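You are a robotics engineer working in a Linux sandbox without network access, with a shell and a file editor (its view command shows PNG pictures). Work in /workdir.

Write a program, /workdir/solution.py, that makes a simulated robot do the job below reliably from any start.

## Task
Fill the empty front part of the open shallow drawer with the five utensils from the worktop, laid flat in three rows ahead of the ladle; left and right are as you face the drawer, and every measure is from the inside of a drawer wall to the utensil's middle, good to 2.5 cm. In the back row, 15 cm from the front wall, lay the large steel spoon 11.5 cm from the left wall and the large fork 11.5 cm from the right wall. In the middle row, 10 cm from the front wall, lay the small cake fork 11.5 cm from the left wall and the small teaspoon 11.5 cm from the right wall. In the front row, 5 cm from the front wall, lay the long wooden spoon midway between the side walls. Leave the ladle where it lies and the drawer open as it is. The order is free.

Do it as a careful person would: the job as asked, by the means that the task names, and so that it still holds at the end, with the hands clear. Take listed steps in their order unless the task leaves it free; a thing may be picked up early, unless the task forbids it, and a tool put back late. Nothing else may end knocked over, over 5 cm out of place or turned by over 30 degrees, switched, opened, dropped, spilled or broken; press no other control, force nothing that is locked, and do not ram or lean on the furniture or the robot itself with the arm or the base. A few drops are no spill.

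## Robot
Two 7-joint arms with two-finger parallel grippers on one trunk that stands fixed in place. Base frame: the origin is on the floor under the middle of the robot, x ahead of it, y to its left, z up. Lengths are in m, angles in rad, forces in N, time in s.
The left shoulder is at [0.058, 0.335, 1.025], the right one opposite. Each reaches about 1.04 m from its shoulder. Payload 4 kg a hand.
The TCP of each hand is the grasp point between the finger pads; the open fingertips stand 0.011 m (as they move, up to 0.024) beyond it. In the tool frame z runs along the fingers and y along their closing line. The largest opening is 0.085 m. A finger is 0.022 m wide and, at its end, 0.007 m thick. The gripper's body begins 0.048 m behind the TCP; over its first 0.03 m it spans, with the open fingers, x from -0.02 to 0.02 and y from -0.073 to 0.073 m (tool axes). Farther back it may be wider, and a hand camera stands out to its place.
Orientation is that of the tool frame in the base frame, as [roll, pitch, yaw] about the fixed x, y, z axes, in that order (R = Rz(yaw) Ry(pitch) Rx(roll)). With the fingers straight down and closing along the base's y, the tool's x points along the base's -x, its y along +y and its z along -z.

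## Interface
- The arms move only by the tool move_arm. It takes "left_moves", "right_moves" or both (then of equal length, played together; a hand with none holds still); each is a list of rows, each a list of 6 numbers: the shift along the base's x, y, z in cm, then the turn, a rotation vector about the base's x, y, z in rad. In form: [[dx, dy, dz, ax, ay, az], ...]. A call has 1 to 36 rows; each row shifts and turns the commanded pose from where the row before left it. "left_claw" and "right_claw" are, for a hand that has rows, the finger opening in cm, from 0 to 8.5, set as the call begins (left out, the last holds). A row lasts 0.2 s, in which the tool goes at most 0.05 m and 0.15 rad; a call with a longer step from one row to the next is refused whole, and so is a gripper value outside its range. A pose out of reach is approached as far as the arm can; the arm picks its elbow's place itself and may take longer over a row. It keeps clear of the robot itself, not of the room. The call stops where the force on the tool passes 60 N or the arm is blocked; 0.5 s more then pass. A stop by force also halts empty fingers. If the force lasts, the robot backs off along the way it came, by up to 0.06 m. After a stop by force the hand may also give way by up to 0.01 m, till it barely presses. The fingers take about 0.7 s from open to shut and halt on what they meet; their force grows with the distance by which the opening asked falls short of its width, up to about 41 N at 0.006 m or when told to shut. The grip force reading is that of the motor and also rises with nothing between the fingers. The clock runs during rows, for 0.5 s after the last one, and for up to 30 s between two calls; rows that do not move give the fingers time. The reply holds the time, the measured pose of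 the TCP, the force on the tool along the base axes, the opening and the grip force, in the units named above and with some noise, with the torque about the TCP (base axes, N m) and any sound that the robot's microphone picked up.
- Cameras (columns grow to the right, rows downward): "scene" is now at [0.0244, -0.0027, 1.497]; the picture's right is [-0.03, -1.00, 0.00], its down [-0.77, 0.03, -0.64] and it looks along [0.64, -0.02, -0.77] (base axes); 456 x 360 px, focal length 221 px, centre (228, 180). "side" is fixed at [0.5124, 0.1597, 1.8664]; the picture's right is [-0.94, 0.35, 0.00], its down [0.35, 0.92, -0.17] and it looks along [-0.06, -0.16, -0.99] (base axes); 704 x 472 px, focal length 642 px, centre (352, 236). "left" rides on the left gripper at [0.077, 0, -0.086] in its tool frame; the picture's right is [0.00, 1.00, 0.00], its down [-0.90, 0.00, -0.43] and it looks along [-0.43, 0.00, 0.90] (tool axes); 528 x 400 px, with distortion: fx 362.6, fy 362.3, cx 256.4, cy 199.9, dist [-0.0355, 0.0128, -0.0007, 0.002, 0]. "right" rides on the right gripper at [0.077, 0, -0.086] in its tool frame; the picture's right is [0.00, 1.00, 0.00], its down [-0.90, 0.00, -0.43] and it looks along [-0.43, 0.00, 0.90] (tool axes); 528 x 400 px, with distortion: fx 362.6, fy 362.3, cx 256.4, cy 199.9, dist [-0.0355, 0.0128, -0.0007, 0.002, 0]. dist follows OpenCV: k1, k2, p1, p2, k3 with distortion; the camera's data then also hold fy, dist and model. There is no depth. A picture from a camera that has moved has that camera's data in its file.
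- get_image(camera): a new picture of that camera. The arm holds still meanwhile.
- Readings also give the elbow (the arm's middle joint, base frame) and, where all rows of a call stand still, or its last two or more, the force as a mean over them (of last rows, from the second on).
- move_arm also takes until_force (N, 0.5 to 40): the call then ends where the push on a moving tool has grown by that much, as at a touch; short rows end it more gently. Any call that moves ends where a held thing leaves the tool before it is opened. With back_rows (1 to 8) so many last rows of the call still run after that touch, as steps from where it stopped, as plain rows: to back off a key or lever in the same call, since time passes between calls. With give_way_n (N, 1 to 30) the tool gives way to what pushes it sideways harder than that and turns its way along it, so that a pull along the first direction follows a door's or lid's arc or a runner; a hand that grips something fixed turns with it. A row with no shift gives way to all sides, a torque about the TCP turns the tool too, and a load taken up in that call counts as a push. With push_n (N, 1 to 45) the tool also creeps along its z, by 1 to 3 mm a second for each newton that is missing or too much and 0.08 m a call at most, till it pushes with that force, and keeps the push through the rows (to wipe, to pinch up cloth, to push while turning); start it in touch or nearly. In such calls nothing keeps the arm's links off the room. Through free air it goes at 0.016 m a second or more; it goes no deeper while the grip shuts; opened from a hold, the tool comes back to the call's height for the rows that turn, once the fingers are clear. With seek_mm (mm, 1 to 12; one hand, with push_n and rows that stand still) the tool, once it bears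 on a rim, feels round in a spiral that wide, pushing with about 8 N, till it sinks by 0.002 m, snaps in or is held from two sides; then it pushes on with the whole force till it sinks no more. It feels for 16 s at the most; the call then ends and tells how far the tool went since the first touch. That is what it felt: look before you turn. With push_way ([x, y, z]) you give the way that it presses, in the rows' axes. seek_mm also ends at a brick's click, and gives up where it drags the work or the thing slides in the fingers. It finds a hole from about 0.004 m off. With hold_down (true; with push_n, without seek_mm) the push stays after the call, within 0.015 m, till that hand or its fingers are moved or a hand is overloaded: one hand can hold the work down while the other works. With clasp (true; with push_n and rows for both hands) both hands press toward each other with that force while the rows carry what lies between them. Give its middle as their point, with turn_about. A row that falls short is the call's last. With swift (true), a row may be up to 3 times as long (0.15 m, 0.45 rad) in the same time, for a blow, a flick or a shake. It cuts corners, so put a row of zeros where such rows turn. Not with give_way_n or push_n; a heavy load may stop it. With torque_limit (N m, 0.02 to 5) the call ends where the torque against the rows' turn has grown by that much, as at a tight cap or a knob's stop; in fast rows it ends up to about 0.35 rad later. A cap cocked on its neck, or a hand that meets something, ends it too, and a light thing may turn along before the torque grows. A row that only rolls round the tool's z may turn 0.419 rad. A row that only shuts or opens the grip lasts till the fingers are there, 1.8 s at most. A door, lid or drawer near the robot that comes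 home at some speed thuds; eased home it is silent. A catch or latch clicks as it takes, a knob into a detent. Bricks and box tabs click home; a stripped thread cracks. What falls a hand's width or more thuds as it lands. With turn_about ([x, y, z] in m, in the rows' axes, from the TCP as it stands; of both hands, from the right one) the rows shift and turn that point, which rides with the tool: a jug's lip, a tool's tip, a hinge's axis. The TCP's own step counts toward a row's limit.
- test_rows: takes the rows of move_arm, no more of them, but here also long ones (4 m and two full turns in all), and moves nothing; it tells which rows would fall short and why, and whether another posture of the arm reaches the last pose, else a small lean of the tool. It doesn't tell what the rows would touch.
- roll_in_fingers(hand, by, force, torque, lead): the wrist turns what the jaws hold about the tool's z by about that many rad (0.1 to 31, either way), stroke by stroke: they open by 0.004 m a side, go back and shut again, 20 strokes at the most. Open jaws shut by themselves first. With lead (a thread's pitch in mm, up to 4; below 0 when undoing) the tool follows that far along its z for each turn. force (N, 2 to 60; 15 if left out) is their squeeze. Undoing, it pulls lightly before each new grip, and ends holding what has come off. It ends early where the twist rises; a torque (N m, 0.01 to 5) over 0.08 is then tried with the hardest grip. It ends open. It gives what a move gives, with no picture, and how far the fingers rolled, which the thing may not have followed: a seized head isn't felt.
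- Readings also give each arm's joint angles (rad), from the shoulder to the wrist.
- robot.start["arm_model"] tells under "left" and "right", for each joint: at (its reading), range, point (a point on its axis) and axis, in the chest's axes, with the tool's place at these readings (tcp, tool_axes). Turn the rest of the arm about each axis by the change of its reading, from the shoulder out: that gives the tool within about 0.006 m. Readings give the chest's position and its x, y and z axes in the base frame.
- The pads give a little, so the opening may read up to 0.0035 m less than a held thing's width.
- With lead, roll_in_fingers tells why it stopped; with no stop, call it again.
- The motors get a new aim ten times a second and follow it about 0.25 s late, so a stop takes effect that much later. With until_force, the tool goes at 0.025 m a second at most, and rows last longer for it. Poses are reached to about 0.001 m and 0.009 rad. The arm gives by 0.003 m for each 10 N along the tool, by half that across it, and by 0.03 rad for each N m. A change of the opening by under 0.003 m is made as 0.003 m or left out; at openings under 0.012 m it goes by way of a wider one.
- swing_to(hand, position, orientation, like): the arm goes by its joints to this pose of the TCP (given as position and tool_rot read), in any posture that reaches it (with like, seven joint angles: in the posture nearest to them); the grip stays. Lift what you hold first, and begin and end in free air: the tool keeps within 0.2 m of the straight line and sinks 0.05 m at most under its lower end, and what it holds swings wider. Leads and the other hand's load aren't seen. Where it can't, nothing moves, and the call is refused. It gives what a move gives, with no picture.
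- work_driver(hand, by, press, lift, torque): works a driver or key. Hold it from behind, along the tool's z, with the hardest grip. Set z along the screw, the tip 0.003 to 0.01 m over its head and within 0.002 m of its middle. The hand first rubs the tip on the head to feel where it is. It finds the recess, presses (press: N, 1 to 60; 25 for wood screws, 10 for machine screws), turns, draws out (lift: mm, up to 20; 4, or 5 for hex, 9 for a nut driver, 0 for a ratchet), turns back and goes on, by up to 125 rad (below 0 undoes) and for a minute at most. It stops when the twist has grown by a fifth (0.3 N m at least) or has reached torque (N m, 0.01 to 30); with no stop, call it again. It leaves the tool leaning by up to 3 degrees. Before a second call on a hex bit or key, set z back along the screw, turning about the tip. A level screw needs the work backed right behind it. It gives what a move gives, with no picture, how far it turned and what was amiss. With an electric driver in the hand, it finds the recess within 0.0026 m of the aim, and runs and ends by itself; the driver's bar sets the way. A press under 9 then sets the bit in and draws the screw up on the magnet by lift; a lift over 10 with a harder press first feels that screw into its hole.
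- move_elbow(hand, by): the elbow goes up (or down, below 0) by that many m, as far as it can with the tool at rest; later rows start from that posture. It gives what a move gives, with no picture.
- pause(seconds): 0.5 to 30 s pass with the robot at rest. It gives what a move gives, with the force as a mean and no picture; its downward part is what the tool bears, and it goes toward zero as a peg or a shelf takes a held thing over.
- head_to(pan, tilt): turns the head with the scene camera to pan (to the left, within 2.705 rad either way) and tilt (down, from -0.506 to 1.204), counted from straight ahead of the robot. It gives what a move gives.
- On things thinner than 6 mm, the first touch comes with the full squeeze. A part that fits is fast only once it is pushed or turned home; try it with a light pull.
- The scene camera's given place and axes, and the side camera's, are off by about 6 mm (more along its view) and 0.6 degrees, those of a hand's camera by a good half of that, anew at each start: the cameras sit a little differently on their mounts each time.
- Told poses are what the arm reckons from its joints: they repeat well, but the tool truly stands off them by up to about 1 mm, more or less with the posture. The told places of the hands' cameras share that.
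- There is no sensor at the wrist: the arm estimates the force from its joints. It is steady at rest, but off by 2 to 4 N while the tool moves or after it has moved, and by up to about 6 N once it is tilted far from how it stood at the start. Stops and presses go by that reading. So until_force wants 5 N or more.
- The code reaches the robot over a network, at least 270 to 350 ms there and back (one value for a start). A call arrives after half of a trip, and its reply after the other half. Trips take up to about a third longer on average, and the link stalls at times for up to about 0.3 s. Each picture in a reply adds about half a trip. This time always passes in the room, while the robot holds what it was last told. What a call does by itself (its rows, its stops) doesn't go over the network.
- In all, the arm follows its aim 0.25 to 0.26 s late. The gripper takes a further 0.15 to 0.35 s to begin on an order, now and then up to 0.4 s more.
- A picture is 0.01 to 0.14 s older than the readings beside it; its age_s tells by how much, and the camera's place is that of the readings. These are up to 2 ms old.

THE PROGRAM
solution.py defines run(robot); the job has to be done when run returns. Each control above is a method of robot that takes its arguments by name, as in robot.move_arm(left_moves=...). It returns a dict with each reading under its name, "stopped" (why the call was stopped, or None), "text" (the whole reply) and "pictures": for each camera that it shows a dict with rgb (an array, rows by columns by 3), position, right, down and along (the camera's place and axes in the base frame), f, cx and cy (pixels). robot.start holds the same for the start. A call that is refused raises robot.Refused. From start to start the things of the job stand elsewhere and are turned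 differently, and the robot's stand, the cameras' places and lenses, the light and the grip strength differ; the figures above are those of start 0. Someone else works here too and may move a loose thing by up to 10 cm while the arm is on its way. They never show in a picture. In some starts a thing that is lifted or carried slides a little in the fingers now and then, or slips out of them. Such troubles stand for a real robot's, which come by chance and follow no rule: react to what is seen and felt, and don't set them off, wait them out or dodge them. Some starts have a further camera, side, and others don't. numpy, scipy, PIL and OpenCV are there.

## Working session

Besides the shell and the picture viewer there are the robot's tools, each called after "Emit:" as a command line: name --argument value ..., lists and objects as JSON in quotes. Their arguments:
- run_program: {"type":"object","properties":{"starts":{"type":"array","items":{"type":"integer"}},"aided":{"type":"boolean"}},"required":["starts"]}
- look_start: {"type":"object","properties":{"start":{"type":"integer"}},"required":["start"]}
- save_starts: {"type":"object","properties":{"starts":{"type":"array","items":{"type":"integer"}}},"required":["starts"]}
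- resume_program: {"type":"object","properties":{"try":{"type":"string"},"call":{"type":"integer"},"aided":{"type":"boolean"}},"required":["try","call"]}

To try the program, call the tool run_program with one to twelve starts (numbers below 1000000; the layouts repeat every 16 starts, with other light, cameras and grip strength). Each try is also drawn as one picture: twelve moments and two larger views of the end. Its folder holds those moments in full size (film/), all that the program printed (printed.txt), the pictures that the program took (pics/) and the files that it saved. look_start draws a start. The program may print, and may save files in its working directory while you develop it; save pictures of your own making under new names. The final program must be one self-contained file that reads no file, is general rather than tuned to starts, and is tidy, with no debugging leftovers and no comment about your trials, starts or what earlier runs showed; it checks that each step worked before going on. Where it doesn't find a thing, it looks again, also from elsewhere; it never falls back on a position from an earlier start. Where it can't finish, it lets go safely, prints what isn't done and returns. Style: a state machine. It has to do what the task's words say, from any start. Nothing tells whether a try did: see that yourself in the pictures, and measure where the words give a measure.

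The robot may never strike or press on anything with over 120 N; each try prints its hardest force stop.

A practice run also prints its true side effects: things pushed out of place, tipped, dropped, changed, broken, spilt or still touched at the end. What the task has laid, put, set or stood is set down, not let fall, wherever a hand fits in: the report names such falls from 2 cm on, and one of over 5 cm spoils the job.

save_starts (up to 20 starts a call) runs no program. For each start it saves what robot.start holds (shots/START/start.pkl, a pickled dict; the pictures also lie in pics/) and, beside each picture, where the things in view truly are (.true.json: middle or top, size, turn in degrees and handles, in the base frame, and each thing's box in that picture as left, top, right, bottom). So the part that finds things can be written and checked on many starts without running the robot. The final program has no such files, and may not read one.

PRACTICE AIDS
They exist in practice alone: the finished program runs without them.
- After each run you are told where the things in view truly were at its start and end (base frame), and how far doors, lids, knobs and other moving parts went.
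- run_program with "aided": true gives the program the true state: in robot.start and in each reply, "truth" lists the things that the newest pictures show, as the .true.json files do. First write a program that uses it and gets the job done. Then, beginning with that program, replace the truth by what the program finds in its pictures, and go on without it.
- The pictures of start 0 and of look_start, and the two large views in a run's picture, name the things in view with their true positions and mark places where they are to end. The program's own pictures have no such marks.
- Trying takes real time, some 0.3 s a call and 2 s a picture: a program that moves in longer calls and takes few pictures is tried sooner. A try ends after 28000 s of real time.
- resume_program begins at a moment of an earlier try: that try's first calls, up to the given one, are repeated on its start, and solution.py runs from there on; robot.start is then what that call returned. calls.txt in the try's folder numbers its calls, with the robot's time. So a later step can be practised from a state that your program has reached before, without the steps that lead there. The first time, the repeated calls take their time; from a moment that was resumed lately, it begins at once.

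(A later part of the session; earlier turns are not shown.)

```bash
cd /workdir && cat src/10_models.py src/20_arm.py
```

```text
"""Lays the five utensils from the worktop in three rows in the open drawer.

The drawer and the utensils are found by fitting their outlines to the edges in the
hand cameras' pictures. A state machine then takes one utensil at a time, sets it down
by touch, and ends by measuring all five against the drawer's walls.

Lengths are in metres and angles in radians. A hand's pose is [x, y, z, yaw, roll, tilt]:
with roll and tilt zero the fingers point down and the camera is on the side `yaw`;
roll leans the hand about that direction, and tilt raises the camera's side.
"""
from contextlib import suppress
from dataclasses import dataclass, replace
from enum import Enum, auto
from functools import lru_cache
from itertools import product

import cv2
import numpy as np
from scipy.spatial.distance import cdist
from scipy.spatial.transform import Rotation

UP = np.array([0.0, 0.0, 1.0])
FINGERS_DOWN = np.diag([1.0, -1.0, -1.0])

# The drawer's shape: inner half width, and its walls' heights over the floor and thicknesses.
HALF_WIDTH = 0.2275
SIDE_HEIGHT, SIDE_THICKNESS = 0.077, 0.010
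FRONT_HEIGHT, FRONT_THICKNESS = 0.088, 0.0215
WORKTOP_THICKNESS, TRIM_WIDTH = 0.042, 0.016
DRAWER_DROP = 0.136  # from the worktop down to the drawer's floor
# The ladle may lie anywhere behind the back row, so the hand keeps out of this cylinder.
LADLE_DISTANCE, LADLE_RADIUS = 0.235, 0.033

FROM_SIDE_WALL = 0.115
WELL_PLACED, TOLERANCE = 0.012, 0.022
DRAWER_TOLERANCE = 0.012

WORKTOP_DEPTH = 0.40
CELL, DIRECTIONS = 0.002, 12
FAINT_EDGE, PLAIN_EDGE, STRONG_EDGE = 0.003, 0.03, 0.1
DOUBTFUL_SCORE, SURE_SCORE = 0.3, 0.45
# The outline of a fingertip as its camera sees it, from the middle of the pad's end, in tool axes.
FINGERTIP = np.array([(0.011, 0.0065, -0.012), (0.011, 0.0065, -0.003), (0.0104, 0.0065, -0.0017),
                      (0.0104, 0, -0.0017), (0.008, 0, 0), (-0.008, 0, 0), (-0.011, 0, -0.003),
                      (-0.011, 0, -0.022)])

PARK_JOINTS = [-0.5, 0.0, 0.1, 1.7, 0.0, 1.5, 2.2]  # far from all the joints' limits
FULL_OPENING = 0.085
RELEASE_GAP = 0.009
ARM_REACH, HAND_LENGTH = 0.715, 0.31
ROLLS, TILTS = np.radians(range(-24, 25, 4)), np.radians(range(-24, 25, 8))
TRAVEL_HEIGHT, HOVER_HEIGHT = 0.035, 0.03
TURNING_HEIGHT = 0.10
ON_ITS_SIDE = 0.8 * np.pi  # the roll about its handle at which a fallen fork may come to rest
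NECK_ARCH = 0.005  # a neck stands higher than this unless the utensil lies face down
HEAD_DROP = 0.012  # from the plane of a steel handle to the underside of its head
FALL_HEIGHT = 0.068  # the TCP's height over the drawer's floor from which on a slip is a fall
TOUCH_FORCE, PRESS_DEPTH = 6.0, 0.003
VIEW_DISTANCE, WIDE_VIEW_DISTANCE = 0.34, 0.42
AWKWARD = 6.0  # the cost of a plan from which on the utensil is first slid to a better place
MAX_TRIES, MAX_TROUBLES, MAX_STEPS = 16, 5, 600


def wrap(angle, period=2 * np.pi):
    return (angle + period / 2) % period - period / 2


def heading(yaw):
    return np.array([np.cos(yaw), np.sin(yaw), 0.0])


def turn_about_z(yaw):
    return np.column_stack([heading(yaw), heading(yaw + np.pi / 2), UP])


def along_lines(corners, step):
    """Evenly spread points on a polyline, and its direction at each of them."""
    corners = np.asarray(corners, float)
    at = np.r_[0, np.cumsum(np.linalg.norm(np.diff(corners, axis=0), axis=1))]
    number = max(1, round(at[-1] / step))
    marks = (np.arange(number) + 0.5) * at[-1] / number
    piece = np.searchsorted(at, marks) - 1
    ways = (corners[piece + 1] - corners[piece]) / np.diff(at)[piece, None]
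    return corners[piece] + ways * (marks - at[piece])[:, None], ways


# ---------------------------------------------------------------- the things


class Utensil:
    """A utensil's shape and its place in the drawer.

    `profile` lists (distance from the middle toward the head, half width, height) from the
    handle's end to the head's. `grips` lists (distance, width), the surest first: the steel
    handles are wedges that squeeze out of the fingertips, so they are only a last resort.
    The heads are too thin for a rolled hand to take, but settle flat when one sets them down.
    """

    def __init__(self, name, row, side, profile, grips, last_resort=(), steel=True):
        self.name, self.row, self.side = name, row, side
        self.grips, self.last_resort, self.steel = grips, list(last_resort), steel
        self.profile = np.array(profile, float)
        self.length = self.profile[-1, 0] - self.profile[0, 0]
        loop = np.vstack([self.profile, self.profile[::-1] * [1, -1, 1], self.profile[:1]])
        self.outline, self.ways = along_lines(loop, 0.002)
        # The outline in ten parts: its two ends, and four stretches on either side.
        stretch = np.digitize(self.outline[:, 0] / self.length, (-0.48, -0.15, 0.13, 0.3, 0.48))
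        labels = np.where(stretch % 5, stretch * np.sign(self.outline[:, 1]), stretch + 10)
        self.parts = labels == np.unique(labels)[:, None]
        self.head = stretch >= 3

    @lru_cache(maxsize=None)
    def shape(self, roll):
        """The outline and its directions when the utensil lies rolled over on its handle."""
        if not roll:
            return self.outline, self.ways
        length, _, rise = self.profile[2] - self.profile[1]
        turn = Rotation.from_euler("yx", [rise / length, roll]).as_matrix()
        outline = self.outline @ turn.T
        return outline - [0, outline[:, 1].mean(), outline[:, 2].min() - 0.001], -self.ways @ turn.T


def oval(start, end, half_width, height):
    angles = np.linspace(0.25, np.pi - 0.15, 11)
    middle, radius = (start + end) / 2, (end - start) / 2
    return [(middle - radius * np.cos(a), half_width * np.sin(a), height) for a in angles]


def steel_handle(scale):
    return [(-0.0955 * scale, 0.004 * scale, 0.002), (-0.085 * scale, 0.0077 * scale, 0.002),
            (0.025 * scale, 0.0026 * scale, 0.009)]


def spoon_profile(scale):
    return steel_handle(scale) + oval(0.036 * scale, 0.0955 * scale, 0.019 * scale, 0.006)


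def fork_profile(scale):
    return steel_handle(scale) + [(0.042 * scale, 0.0052 * scale, 0.004),
                                  (0.056 * scale, 0.0118 * scale, 0.002),
                                  (0.095 * scale, 0.0118 * scale, 0.004)]


# Back row first, so that the fingers never have to open between two laid rows.
UTENSILS = [
    Utensil("spoon", 0.15, 1, spoon_profile(1.0),
            [(0.063, 0.038), (0.053, 0.037), (0.078, 0.036)], [(0.0, 0.0135)]),
    Utensil("fork", 0.15, -1, fork_profile(1.0),
            [(0.060, 0.024), (0.045, 0.024), (0.078, 0.024)], [(0.0, 0.0135)]),
    Utensil("cake fork", 0.10, 1, fork_profile(0.763),
            [(0.047, 0.018), (0.035, 0.018), (0.058, 0.018)], [(0.0, 0.010)]),
    Utensil("teaspoon", 0.10, -1, spoon_profile(0.686),
            [(0.044, 0.026), (0.052, 0.026)], [(0.0, 0.010)]),
    Utensil("wooden spoon", 0.05, 0,
            [(-0.150, 0.003, 0.006), (-0.144, 0.0065, 0.006)] + oval(0.065, 0.1505, 0.024, 0.008),
            [(0.030, 0.013), (0.0, 0.013), (0.045, 0.013), (-0.03, 0.013)], steel=False),
]


@dataclass(frozen=True, eq=False)
class Sighting:
    """Where a utensil lies: its middle on the surface below it, and its head's direction."""
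    utensil: Utensil
    middle: np.ndarray
    yaw: float
    score: float = 0.0
    roll: float = 0.0  # zero if it lies flat, face up or down
    visible: np.ndarray = None  # which points of its outline were in sight

    def is_whole(self):
        return self.visible.mean() > 0.85

    def point(self, distance):
        return self.middle + distance * heading(self.yaw)

    def outline(self):
        return self.middle + self.utensil.shape(self.roll)[0] @ turn_about_z(self.yaw).T

    def shift_from(self, other):
        """How far the end that moved most lies from where it lay in the other sighting."""
        ends = (-self.utensil.length / 2, self.utensil.length / 2)
        return max(np.linalg.norm(self.point(s) - other.point(s)) for s in ends)

    def ways(self):
        return self.utensil.shape(self.roll)[1] @ turn_about_z(self.yaw).T

    def holds(self, points, margin):
        """Which points lie within the outline, widened by the margin."""
        along, across, _ = ((points - self.middle) @ turn_about_z(self.yaw)).T
        half_width = np.interp(along, *self.utensil.profile.T[:2])
        half_length = self.utensil.length / 2
        return (np.abs(along) < half_length + margin) & (np.abs(across) < half_width + margin)


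@dataclass(frozen=True)
class Kitchen:
    """The drawer and the worktop. Local axes: from the middle of the front wall's inside,
    u toward the back, v to the left, and z as in the base frame."""
    x: float
    y: float
    yaw: float
    floor: float
    top: float
    edge: float

    def to_base(self, local):
        return np.asarray(local) @ turn_about_z(self.yaw).T + [self.x, self.y, 0.0]

    def to_local(self, points):
        return (np.asarray(points) - [self.x, self.y, 0.0]) @ turn_about_z(self.yaw)

    def pushed_in(self, distance):
        x, y, _ = self.to_base([distance, 0.0, 0.0])
        return replace(self, x=x, y=y, edge=self.edge - distance)

    def in_drawer(self, point):
        return point[2] < (self.floor + self.top) / 2

    def goal(self, utensil):
        return self.to_base([utensil.row, utensil.side * (HALF_WIDTH - FROM_SIDE_WALL), self.floor])

    def misplacement(self, sighting):
        """How far the utensil's middle is from its goal, or one of its ends from its row."""
        if not self.in_drawer(sighting.middle):
            return np.inf
        u, v, _ = (sighting.middle - self.goal(sighting.utensil)) @ turn_about_z(self.yaw)
        skew = sighting.utensil.length / 2 * abs(np.cos(sighting.yaw - self.yaw))
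        return max(np.hypot(u, v), abs(u) + skew)

    def in_the_way(self, sighting, utensil):
        """Whether the sighted utensil lies where another, or the fingers round it, are to go."""
        room = Sighting(utensil, self.goal(utensil), self.yaw + np.pi / 2)
        turned = replace(room, yaw=room.yaw + np.pi)
        return self.in_drawer(sighting.middle) and any(
            place.holds(sighting.outline(), 0.014).any() for place in (room, turned))

    def clearances(self, points):
        """Least distances of points in or over the drawer from the furniture and from the ladle."""
        local = self.to_local(points).reshape(-1, 3)
        local[:, 1] = np.abs(local[:, 1])
        boxes = [((-FRONT_THICKNESS, -1, 0), (0, 1, self.floor + FRONT_HEIGHT)),
                 ((0, HALF_WIDTH, 0), (1, HALF_WIDTH + SIDE_THICKNESS, self.floor + SIDE_HEIGHT)),
                 ((self.edge, -1, self.top - WORKTOP_THICKNESS), (1, 1, self.top))]
        least = np.inf
        for low, high in boxes:
            out = np.maximum(low - local, local - high)
            signed = np.linalg.norm(np.maximum(out, 0), axis=1) + np.minimum(out.max(axis=1), 0)
            least = min(least, signed.min())
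        ladle = np.hypot(local[:, 0] - LADLE_DISTANCE, local[:, 2] - self.floor - LADLE_RADIUS)
        return least, ladle.min() - LADLE_RADIUS


# ---------------------------------------------------------------- the arms


class Blocked(Exception):
    """A move was stopped or fell short."""


class Dropped(Exception):
    """The held utensil has left the fingers."""


def tool_axes(pose):
    yaw, roll, tilt = pose[3:]
    return Rotation.from_euler("ZXY", [yaw, roll, -tilt]).as_matrix() @ FINGERS_DOWN


def tip_depth(opening):
    """How far the fingertips stand beyond the TCP; they swing on links 57 mm long."""
    return np.sqrt(0.0568 ** 2 - (opening / 2 - 0.0054) ** 2) - 0.0327


@lru_cache(maxsize=None)
def hand_points(opening):
    """Points on the fingers, the hand's body and its camera, in tool axes."""
    half, tip = opening / 2, tip_depth(opening)
    finger = [(0.011, half + 0.007, tip), (0.011, half + 0.014, tip - 0.02),
              (0.014, half + 0.018, tip - 0.04), (0.018, half + 0.032, tip - 0.05),
              (0.020, 0.068, -0.072), (0.020, 0.066, -0.085), (0.035, 0.040, -0.095),
              (0.035, 0.040, -0.2)]
    body = [(0.02, 0, -0.048), (0.045, 0, -0.08), (0.045, 0, -0.2)]
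    camera = [(0.045, 0.024, -0.10), (0.098, 0.024, -0.075), (0.11, 0.024, -0.105)]
    finger, body, camera = (along_lines(part, 0.005)[0] for part in (finger, body, camera))
    return np.vstack([finger * [a, b, 1] for a in (1, -1) for b in (1, -1)]
                     + [body, body * [-1, 1, 1], camera, camera * [1, -1, 1]])


def touching_pose(point, angles, opening):
    """The pose with the fingers round a utensil lying at `point`, one tip on its surface."""
    x, y, z = tool_axes([0, 0, 0, *angles]).T
    tips_height = 0.011 * abs(x[2]) + (opening / 2 + 0.007) * abs(y[2])
    tips = point + 0.004 * UP + z * (tips_height - 0.004) / z[2]
    return np.r_[tips - z * tip_depth(opening), angles]


def pressing_pose(point, angles):
    """The pose with the lowest edge of the shut fingertips at `point`."""
    axes = tool_axes([0, 0, 0, *angles])
    edge = np.r_[-np.sign(axes[2, :2].round(3)) * [0.011, 0.007], tip_depth(0.0)]
    return np.r_[point - axes @ edge, angles]


def lifted(pose, height):
    return pose + np.r_[UP * height, 0, 0, 0]


def drawn_back(pose, height):
    """The pose this much higher, following the hand's lean toward or away from the robot."""
    fingers = tool_axes(pose)[:, 2]
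    return pose + height * np.array([fingers[0] / fingers[2], 0, 1, 0, 0, 0])


def eased(corners):
    """Poses one row apart through the corners, with a gentle start and stop."""
    changes = np.diff(corners, axis=0)
    shifts, turns = np.linalg.norm(changes[:, :3], axis=1), np.abs(changes[:, 3:]).sum(axis=1)
    at = np.r_[0, np.cumsum(np.maximum(shifts / 0.03, turns / 0.09))]
    share = np.linspace(0, 1, int(at[-1]) + 2)[1:]
    return [np.array([np.interp(at[-1] * (3 - 2 * k) * k * k, at, column) for column in corners.T])
            for k in share]


class Arm:
    def __init__(self, robot, name):
        self.robot, self.name = robot, name
        self.side = 1 if name == "left" else -1
        # With the camera on the inner side, the wrist can turn far either way.
        self.inward = -self.side * np.pi / 2
        self.shoulder = np.add(robot.start["chest position"],
                               robot.start["arm_model"][name]["point"][1])
        self.holding = False
        self.camera_shift = np.zeros(3)
        self.read(robot.start)

    def read(self, reply):
        self.axes = Rotation.from_euler("xyz", reply[self.name + "_tool_rot"]).as_matrix()
        yaw, roll, pitch = Rotation.from_matrix(self.axes @ FINGERS_DOWN).as_euler("ZXY")
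        self.pose = np.r_[reply[self.name + "_position"], self.near_inward(yaw), roll, -pitch]
        self.opening = reply[self.name + "_gripper_width"]
        self.joints = np.array(reply[self.name + "_joint angles"])

    def near_inward(self, yaw):
        return self.inward + wrap(yaw - self.inward)

    def overreach(self, pose):
        """By how much the wrist would be too far from the shoulder."""
        wrist = pose[:3] - HAND_LENGTH * tool_axes(pose)[:, 2]
        return np.linalg.norm(wrist - self.shoulder) - ARM_REACH

    def send(self, rows, opening=None, **options):
        options[self.name + "_moves"] = [[float(value) for value in row] for row in rows]
        if opening is not None:
            options[self.name + "_claw"] = float(np.clip(opening * 100, 0, FULL_OPENING * 100))
        reply = self.robot.move_arm(**options)
        self.read(reply)
        stopped = reply["stopped"] or ""
        if self.holding and ("left the tool" in stopped or self.opening < 0.004):
            self.holding = False
            raise Dropped("the utensil slipped out of the fingers")
        return stopped

    @staticmethod
    def rows_through(path):
        turns = Rotation.from_matrix([tool_axes(pose) for pose in path])
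        return np.hstack([np.diff(np.array(path)[:, :3], axis=0) * 100,
                          (turns[1:] * turns[:-1].inv()).as_rotvec()])

    def move(self, *legs, opening=None, exact=True):
        """Goes along the legs, each a pose or a list of poses, and stops at the end of each."""
        path = [self.pose]
        for leg in legs:
            path += eased(np.vstack([path[-1], leg]))
        rows = self.rows_through(path)
        for first in range(0, len(rows), 36):
            stopped = self.send(rows[first:first + 36], opening)
            if stopped:
                raise Blocked(stopped)
        centimetres, turn = np.linalg.norm(self.rows_through([self.pose, path[-1]]).reshape(2, 3), axis=1)
        if exact and (centimetres > 0.8 or turn > 0.07):
            raise Blocked("the pose is out of reach")

    def nudge(self, height):
        """Shifts the commanded pose up or down, also against a surface."""
        self.send(self.rows_through([self.pose, lifted(self.pose, height)]))

    def press_on(self, pose):
        """Creeps down through the pose until the hand is borne, and leaves it pressing lightly.

        The force reading can feign a touch, so a touch counts only if a small push further
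        does not lower the hand. Tells whether there was one.
        """
        for _ in range(5):
            path = [self.pose]
            for goal in (lifted(pose, 0.008), lifted(pose, -0.015)):
                if goal[2] < self.pose[2] - 0.001:
                    steps = min(18, int(np.linalg.norm((goal - path[-1])[:3]) / 0.004) + 1)
                    path += list(np.linspace(path[-1], goal, steps + 1)[1:])
            if len(path) == 1 or not self.send(self.rows_through(path), until_force=TOUCH_FORCE):
                return False
            height = self.pose[2]
            self.nudge(-PRESS_DEPTH)
            if height - self.pose[2] < 0.6 * PRESS_DEPTH:
                return True
        return False

    def set_opening(self, opening):
        return self.send([np.zeros(6)], opening)

    def squeeze(self, width):
        """Shuts the fingers, and tells whether they have met a thing of this width."""
        self.set_opening(0.0)
        return -0.005 < self.opening - width < 0.003

    def park(self):
        """Goes aside, and there unwinds the joints if they are far from their easy posture."""
        pose = np.array([0.30, 0.50 * self.side, 1.12, self.inward, 0, 0])
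        self.move(pose, opening=FULL_OPENING, exact=False)
        if np.abs(self.joints - PARK_JOINTS).max() > 1.2:
            orientation = Rotation.from_matrix(tool_axes(pose)).as_euler("xyz")
            with suppress(self.robot.Refused):
                self.read(self.robot.swing_to(hand=self.name, position=pose[:3].tolist(),
                                              orientation=orientation.tolist(), like=PARK_JOINTS))

    def look(self):
        return View(self.robot.get_image(camera=self.name)["pictures"][self.name], self)

    def viewing_pose(self, point, distance, yaw=None):
        """A pose within reach from which the camera looks at a point from nearly above."""
        yaw = self.inward if yaw is None else yaw
        options = []
        for roll, tilt in product(np.radians(range(-35, 36, 5)), np.radians([-10, 0, 10, 20, 30])):
            axes = tool_axes([0, 0, 0, yaw, roll, tilt])
            sight = axes @ [-0.38, 0, 0.925]
            pose = np.r_[point - distance * sight - axes @ [0.077, 0, -0.086], yaw, roll, tilt]
            options.append((100 * max(self.overreach(pose), 0) + sight[2], pose))
        return min(options, key=lambda option: option[0])[1]
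```

```bash
cd /workdir && cat src/50_job.py
```

```text
# ---------------------------------------------------------------- the job


class State(Enum):
    FIND_DRAWER = auto()
    SURVEY = auto()
    CHOOSE = auto()
    APPROACH = auto()
    SLIDE = auto()
    FEEL = auto()
    GRIP = auto()
    TURN_OVER = auto()
    CARRY = auto()
    SET_DOWN = auto()
    CHECK = auto()
    SEARCH = auto()
    RECOVER = auto()
    INSPECT = auto()
    RESET_DRAWER = auto()
    FINISH = auto()


class Job:
    """Each state is the method of its name, and returns the state that comes next."""

    def __init__(self, robot):
        self.robot = robot
        self.troubles = (Blocked, Dropped, robot.Refused)
        self.arms = [Arm(robot, "left"), Arm(robot, "right")]
        self.arm = None  # the one at work; the other is parked
        self.kitchen = None
        self.creep = 0.0  # how far the work has pushed the drawer in
        self.seen, self.glimpses = {}, {}
        self.fallen = set()  # these are to be set down by hand again, wherever they have landed
        self.upset = set()  # these may have turned over
        self.face_down = set()
        self.tries = dict.fromkeys(UTENSILS, 0)
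        self.failed_grips = {utensil: [] for utensil in UTENSILS}
        self.utensil = self.plan = None
        self.inspected = False
        self.resets = 0

    def run(self):
        state, in_a_row = State.FIND_DRAWER, 0
        for _ in range(MAX_STEPS):
            if state is State.FINISH or in_a_row >= MAX_TROUBLES:
                break
            try:
                state, in_a_row = getattr(self, state.name.lower())(), 0
            except self.troubles as trouble:
                print(f"{state.name}: {trouble}")
                state, in_a_row = State.RECOVER if self.kitchen else State.FIND_DRAWER, in_a_row + 1
                if isinstance(trouble, Dropped):
                    self.note_slip()
        self.finish()

    # ------------------------------------------------------------ helpers

    def note_slip(self):
        """A utensil that slips may turn over; from a height, so may those that it strikes."""
        struck = [self.utensil]
        if self.arm.pose[2] > self.kitchen.floor + FALL_HEIGHT:
            self.fallen.add(self.utensil)
            if self.kitchen.to_local(self.arm.pose[:3])[0] < self.kitchen.edge + 0.02:
                struck += [other.utensil for other in self.others(self.utensil)
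                           if self.kitchen.in_drawer(other.middle)]
        self.upset.update(utensil for utensil in struck if utensil.steel)
        self.face_down -= self.upset

    def use(self, arm):
        if self.arm not in (None, arm):
            self.rise()
            self.arm.park()
        self.arm = arm

    def nearer_arm(self, point):
        """The arm on the point's side, or the one at work if the point is near the middle."""
        return self.arms[0] if point[1] > -0.06 * self.arm.side else self.arms[1]

    def rise(self):
        """Draws the hand back until it is well over the worktop."""
        height = self.kitchen.top + 0.08 - self.arm.pose[2] if self.kitchen else 0
        if height > 0.002:
            self.arm.move(drawn_back(self.arm.pose, height), exact=False)

    def view_of(self, point, distance, yaw=None):
        self.rise()
        self.arm.move(self.arm.viewing_pose(point, distance, yaw), opening=FULL_OPENING, exact=False)
        return self.arm.look()

    def drawer_view(self, kitchen, spread):
        """A view of the working arm's half of the drawer, with its front and side walls."""
        middle = kitchen.to_base([0.11, spread * self.arm.side, kitchen.floor])
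        return self.view_of(middle, WIDE_VIEW_DISTANCE)

    def note(self, view, expected=None):
        """Notes the utensils that a view shows in full, or for the most part where they were
        expected, and returns them. A doubtful sighting does not overrule a better one."""
        noted = []
        for new in find_utensils(view, self.kitchen, self.upset):
            old = self.seen.get(new.utensil, new)
            confirms = (expected is not None and new.utensil is expected.utensil
                        and new.visible.mean() > 0.6 and new.shift_from(expected) < 0.03)
            if new.utensil in noted or not (new.is_whole() or confirms):
                self.glimpses[new.utensil] = new
            elif new.shift_from(old) < 0.03 or new.score > min(old.score, SURE_SCORE):
                self.seen[new.utensil] = new
                noted.append(new.utensil)
        return noted

    def look_at(self, point, yaw=None, expected=None):
        """Looks from above; in the drawer, from where the walls and the worktop hide least."""
        u, v, z = self.kitchen.to_local(point)
        if self.kitchen.in_drawer(point):
            point = self.kitchen.to_base([np.clip(u, 0.06, 0.13), v, z])
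        return self.note(self.view_of(point, VIEW_DISTANCE, yaw), expected)

    def is_found(self, utensil):
        return utensil in self.seen and self.seen[utensil].score > SURE_SCORE

    def sweep(self, places, wanted):
        """Looks at one place after the other, and in between wherever a part of a wanted
        utensil has shown, until all of them are found."""
        for place in places:
            for utensil in wanted:
                if utensil in self.glimpses and not self.is_found(utensil):
                    glimpse = self.glimpses.pop(utensil)
                    self.use(self.nearer_arm(glimpse.middle))
                    self.look_at(glimpse.middle, expected=glimpse)
            if all(map(self.is_found, wanted)):
                break
            self.use(self.nearer_arm(place))
            self.look_at(place)

    def measure_drawer(self, arms):
        """Notes how far the drawer has crept on its runners, and what lies in it."""
        views = []
        for arm in arms:
            self.use(arm)
            views.append(self.drawer_view(self.kitchen, 0.06))
        creep = drawer_creep(views, self.kitchen)
        self.kitchen, self.creep = self.kitchen.pushed_in(creep), self.creep + creep
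        for utensil, sighting in self.seen.items():
            if self.kitchen.in_drawer(sighting.middle):
                middle = sighting.middle + creep * heading(self.kitchen.yaw)
                self.seen[utensil] = replace(sighting, middle=middle)
        for view in views:
            self.note(view)

    def others(self, utensil):
        return [other for other in self.seen.values() if other.utensil is not utensil]

    def is_laid(self, utensil, margin=None):
        """Whether the utensil has been set down at its goal; less is asked after many tries."""
        margin = margin or (WELL_PLACED if self.tries[utensil] < MAX_TRIES // 2 else TOLERANCE)
        return (utensil in self.seen and utensil not in self.fallen | self.upset | self.face_down
                and self.kitchen.misplacement(self.seen[utensil]) <= margin)

    def is_open(self, utensil):
        return not self.is_laid(utensil) and self.tries[utensil] < MAX_TRIES

    def goal_is_free(self, utensil):
        return not any(self.is_open(other.utensil) and self.kitchen.in_the_way(other, utensil)
                       for other in self.others(utensil))

    def replan(self):
        utensil = self.utensil
        self.plan = make_plan(self.kitchen, self.arms, self.seen[utensil], self.others(utensil),
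                              self.failed_grips[utensil], self.goal_is_free(utensil),
                              utensil in self.face_down)
        self.use(self.plan.arm)

    def descend_over(self, pose, opening):
        """Brings the hand from above the worktop's level to just over a pose."""
        over = drawn_back(pose, self.kitchen.top + 0.08 - pose[2])
        self.arm.move(over, drawn_back(pose, HOVER_HEIGHT), opening=opening)

    def lower_and_release(self, place):
        """Sets the held utensil down by touch, and lifts the fingers off it."""
        arm = self.arm
        if not arm.press_on(place):
            raise Blocked("nothing was felt under the utensil")
        arm.nudge(PRESS_DEPTH + 0.001)
        arm.holding = False
        self.fallen.discard(self.utensil)
        arm.set_opening(arm.opening + RELEASE_GAP)
        arm.move(lifted(arm.pose, 0.008), drawn_back(arm.pose, HOVER_HEIGHT), exact=False)

    # ------------------------------------------------------------ states

    def find_drawer(self):
        """Finds the drawer from the head, then measures it with both hands; else looks anew."""
        for arm in self.arms:
            arm.park()
        self.arm = None
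        for pan, tilt, spread in ((0.0, 0.95, 0.12), (0.25, 1.1, 0.17), (-0.25, 0.8, 0.07)):
            self.robot.head_to(pan=pan, tilt=tilt)
            guess = locate_kitchen(View(self.robot.get_image(camera="scene")["pictures"]["scene"]))
            views = []
            for arm in self.arms:
                self.use(arm)
                worktop = guess.to_base([guess.edge + 0.12, (spread + 0.04) * arm.side, guess.top])
                pair = [self.drawer_view(guess, spread), self.view_of(worktop, VIEW_DISTANCE)]
                calibrate_camera(arm, pair)
                views += pair
            self.kitchen = fit_kitchen(views, guess)
            if self.kitchen:
                for view in views:
                    self.note(view)
                return State.SURVEY
            self.arm.park()
        return State.FINISH

    def survey(self):
        self.sweep([self.kitchen.to_base([self.kitchen.edge + 0.14, v, self.kitchen.top])
                    for v in (-0.06, 0.06, 0.28, -0.28)], UTENSILS)
        return State.CHOOSE

    def choose(self):
        """Tidies the drawer before bringing more; what was held last lies on top, and goes first."""
        def order(utensil):
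            if utensil not in self.seen:
                return (2 if self.tries[utensil] > MAX_TRIES // 4 else -1,)
            if self.kitchen.in_drawer(self.seen[utensil].middle):
                return 0, utensil is not self.utensil, not self.goal_is_free(utensil)
            return (1,)

        if abs(self.creep) > DRAWER_TOLERANCE and self.resets < MAX_TROUBLES:
            return State.RESET_DRAWER
        open_jobs = list(filter(self.is_open, UTENSILS))
        if not open_jobs:
            return State.FINISH if self.inspected else State.INSPECT
        self.utensil, self.inspected = min(open_jobs, key=order), False
        self.glimpses.clear()
        self.tries[self.utensil] += 1
        return State.APPROACH if self.utensil in self.seen else State.SEARCH

    def approach(self):
        """Looks at the utensil from above, then again from just over the grip, as it may be moved."""
        self.replan()
        expected = self.seen[self.utensil]
        if self.utensil not in self.look_at(expected.middle, self.plan.pick[3], expected):
            return State.SEARCH
        if self.is_laid(self.utensil):
            return State.CHOOSE
        self.replan()
        sighting, plan = self.seen[self.utensil], self.plan
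        if plan.cost > AWKWARD or sighting.roll:
            return State.SLIDE
        self.descend_over(plan.pick, plan.opening)
        nearby = follow_utensil(self.arm.look(), self.kitchen, sighting)
        if nearby is None:
            print(f"The {self.utensil.name} is not where it was seen.")
            self.failed_grips[self.utensil].append(plan.distance)
            return State.CHOOSE if sighting.score > SURE_SCORE else State.SEARCH
        self.seen[self.utensil] = nearby
        point = nearby.point(plan.distance)
        angles = plan.pick[3:] + [wrap(nearby.yaw - sighting.yaw), 0, 0]
        self.plan = replace(plan, pick=touching_pose(point, angles, plan.opening))
        return State.FEEL if self.utensil in self.upset else State.GRIP

    def slide(self):
        """Slides a utensil that cannot be gripped as it lies; the fingertips also press it flat."""
        sighting = self.seen[self.utensil]
        way = plan_slide(self.kitchen, self.arms, sighting, self.others(self.utensil))
        if way is None:
            print(f"The {self.utensil.name} lies out of the hands' reach.")
            self.tries[self.utensil] = MAX_TRIES
            return State.CHOOSE
        arm, start, end = way
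        self.use(arm)
        self.descend_over(start, 0.0)
        if arm.press_on(start):
            arm.nudge(PRESS_DEPTH / 2)
            arm.send(arm.rows_through(np.linspace(start, end, 13)))
            arm.move(lifted(arm.pose, 0.012), exact=False)
            moved = sighting.middle + (end - start)[:3]
            self.seen[self.utensil] = replace(sighting, middle=moved, score=0.0)
        self.failed_grips[self.utensil].clear()
        if self.kitchen.in_drawer(sighting.middle):
            self.measure_drawer([arm])
        return State.CHOOSE

    def feel(self):
        """Touches the surface on both sides of the neck, then the neck, to tell which face is up."""
        arm, neck = self.arm, self.seen[self.utensil].point(0.05 * self.utensil.length)
        heights = []
        for opening in (0.022, 0.0):
            pose = touching_pose(neck, self.plan.pick[3:], opening)
            arm.move(drawn_back(pose, 0.02), opening=opening)
            if not arm.press_on(pose):
                raise Blocked("nothing was felt under the fingers")
            heights.append(arm.pose[2] - pose[2])
            arm.move(drawn_back(pose, 0.02))
        self.upset.remove(self.utensil)
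        self.HEIGHTS = heights
        if heights[1] - heights[0] < NECK_ARCH:
            print(f"The {self.utensil.name} lies face down.")
            self.face_down.add(self.utensil)
        return State.APPROACH

    def grip(self):
        """Shuts the fingers on the surface; the opening tells whether they hold the utensil."""
        arm, plan = self.arm, self.plan
        arm.move(drawn_back(plan.pick, 0.016))
        if arm.press_on(plan.pick):
            if abs(plan.pick[4]) > 0.01:
                # The fingers close in the rolled plane, so the lower one has to follow the surface.
                arm.nudge((plan.width - plan.opening) / 2 * abs(np.sin(plan.pick[4])))
            if arm.squeeze(plan.width):
                arm.holding, self.origin = True, plan.pick
                arm.move(lifted(plan.pick, 0.012), drawn_back(plan.pick, TRAVEL_HEIGHT), exact=False)
                return State.TURN_OVER if self.utensil in self.face_down else State.CARRY
            arm.nudge(PRESS_DEPTH + 0.002)
            arm.set_opening(plan.opening)
        print(f"The grip on the {self.utensil.name} failed.")
        self.failed_grips[self.utensil].append(plan.distance)
        if self.kitchen.in_drawer(self.seen[self.utensil].middle):
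            self.measure_drawer([arm])
        return State.CHOOSE

    def turn_over(self):
        """The other hand takes the utensil by its handle, turns it face up and hands it back."""
        arm, plan = self.arm, self.plan
        helper = next(other for other in self.arms if other is not arm)
        offer, (waiting, taking, turned, away) = turning_poses(self.kitchen, plan, self.utensil, helper)
        arm.move(route(self.kitchen, plan, self.utensil, plan.pick, offer)[:-1] + [offer])
        try:
            helper.move([lifted(waiting, 0.06), waiting], taking, opening=0.05)
            arm.holding = False
            helper.set_opening(0.0)
            arm.set_opening(FULL_OPENING)
            helper.move(turned)
            arm.move(lifted(offer, -HEAD_DROP))
            arm.holding = arm.squeeze(plan.width)
            if not arm.holding:
                raise Dropped("the utensil was not handed back")
        finally:
            helper.set_opening(0.05)
            helper.move(np.r_[away[:3], helper.pose[3:]], exact=False)
            helper.park()
        self.face_down.remove(self.utensil)
        self.upset.add(self.utensil)
        self.origin = offer
        return State.CARRY

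    def carry(self):
        self.arm.move(route(self.kitchen, self.plan, self.utensil, self.origin, self.plan.place))
        return State.SET_DOWN

    def set_down(self):
        self.lower_and_release(self.plan.place)
        self.failed_grips[self.utensil].clear()
        return State.CHECK

    def check(self):
        del self.seen[self.utensil]
        self.look_at(self.plan.goal)
        return State.CHOOSE if self.utensil in self.seen else State.SEARCH

    def search(self):
        """Looks for a lost utensil in the drawer and on the worktop, nearest to its last place first."""
        kitchen = self.kitchen
        last = self.seen.pop(self.utensil).middle if self.utensil in self.seen else self.arm.pose[:3]
        shift = 0.03 * (self.tries[self.utensil] % 3 - 1)
        places = [kitchen.to_base([0.11, v + shift, kitchen.floor]) for v in (-0.12, 0.0, 0.12)]
        places += [kitchen.to_base([kitchen.edge + u, v + shift, kitchen.top])
                   for u in (0.1, 0.2) for v in (-0.33, -0.2, -0.07, 0.07, 0.2, 0.33)]
        self.sweep(sorted(places, key=lambda place: np.linalg.norm((place - last)[:2])), [self.utensil])
        if self.utensil not in self.seen:
            self.tries[self.utensil] += MAX_TRIES // 4
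        return State.CHOOSE

    def recover(self):
        """After a slip or a stop: puts back what is still held, and looks what has moved."""
        spot = self.arm.pose[:3]
        self.rise()
        if self.arm.holding:
            self.descend_over(self.plan.pick, None)
            self.lower_and_release(self.plan.pick)
            spot = self.plan.pick[:3]
        if self.utensil in self.seen:
            self.seen[self.utensil] = replace(self.seen[self.utensil], middle=spot, score=0.0)
        self.measure_drawer([self.arm])
        return State.CHOOSE if self.utensil is None or self.is_found(self.utensil) else State.SEARCH

    def inspect(self):
        """Measures the drawer and everything in it anew."""
        self.seen = {utensil: sighting for utensil, sighting in self.seen.items()
                     if not self.kitchen.in_drawer(sighting.middle)}
        self.measure_drawer(sorted(self.arms, key=lambda arm: arm is not self.arm))
        self.inspected = True
        return State.CHOOSE

    def reset_drawer(self):
        """Takes the drawer by the top of its front, and brings it back to where it stood."""
        arm, kitchen = self.arm, self.kitchen
        self.resets, self.inspected = self.resets + 1, False
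        rim = kitchen.to_base([-FRONT_THICKNESS / 2, 0.12 * arm.side, kitchen.floor + FRONT_HEIGHT])
        pose = np.r_[rim, arm.inward + kitchen.yaw, 0, 0]
        self.descend_over(pose, FRONT_THICKNESS + 0.025)
        arm.move(pose)
        if arm.squeeze(FRONT_THICKNESS):
            back = pose - np.r_[self.creep * heading(kitchen.yaw), 0, 0, 0]
            arm.send(arm.rows_through(np.linspace(pose, back, 9)))
        arm.set_opening(FRONT_THICKNESS + 0.025)
        self.measure_drawer([arm])
        return State.CHOOSE

    def finish(self):
        """Sets down what is still held, takes the hand away and tells how things stand."""
        if self.arm and self.arm.holding:
            with suppress(*self.troubles):
                height = self.arm.pose[2] - self.kitchen.floor
                self.lower_and_release(lifted(self.arm.pose, 0.02 - height))
        if self.arm:
            with suppress(*self.troubles):
                self.rise()
                self.arm.park()
        missing = [utensil.name for utensil in UTENSILS if not self.is_laid(utensil, TOLERANCE)]
        if abs(self.creep) > DRAWER_TOLERANCE:
            print(f"The drawer stands {abs(self.creep) * 100:.0f} cm off where it was.")
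        print("Not laid in place: " + ", ".join(missing) if missing else "All five utensils are laid.")


def run(robot):
    Job(robot).run()
```

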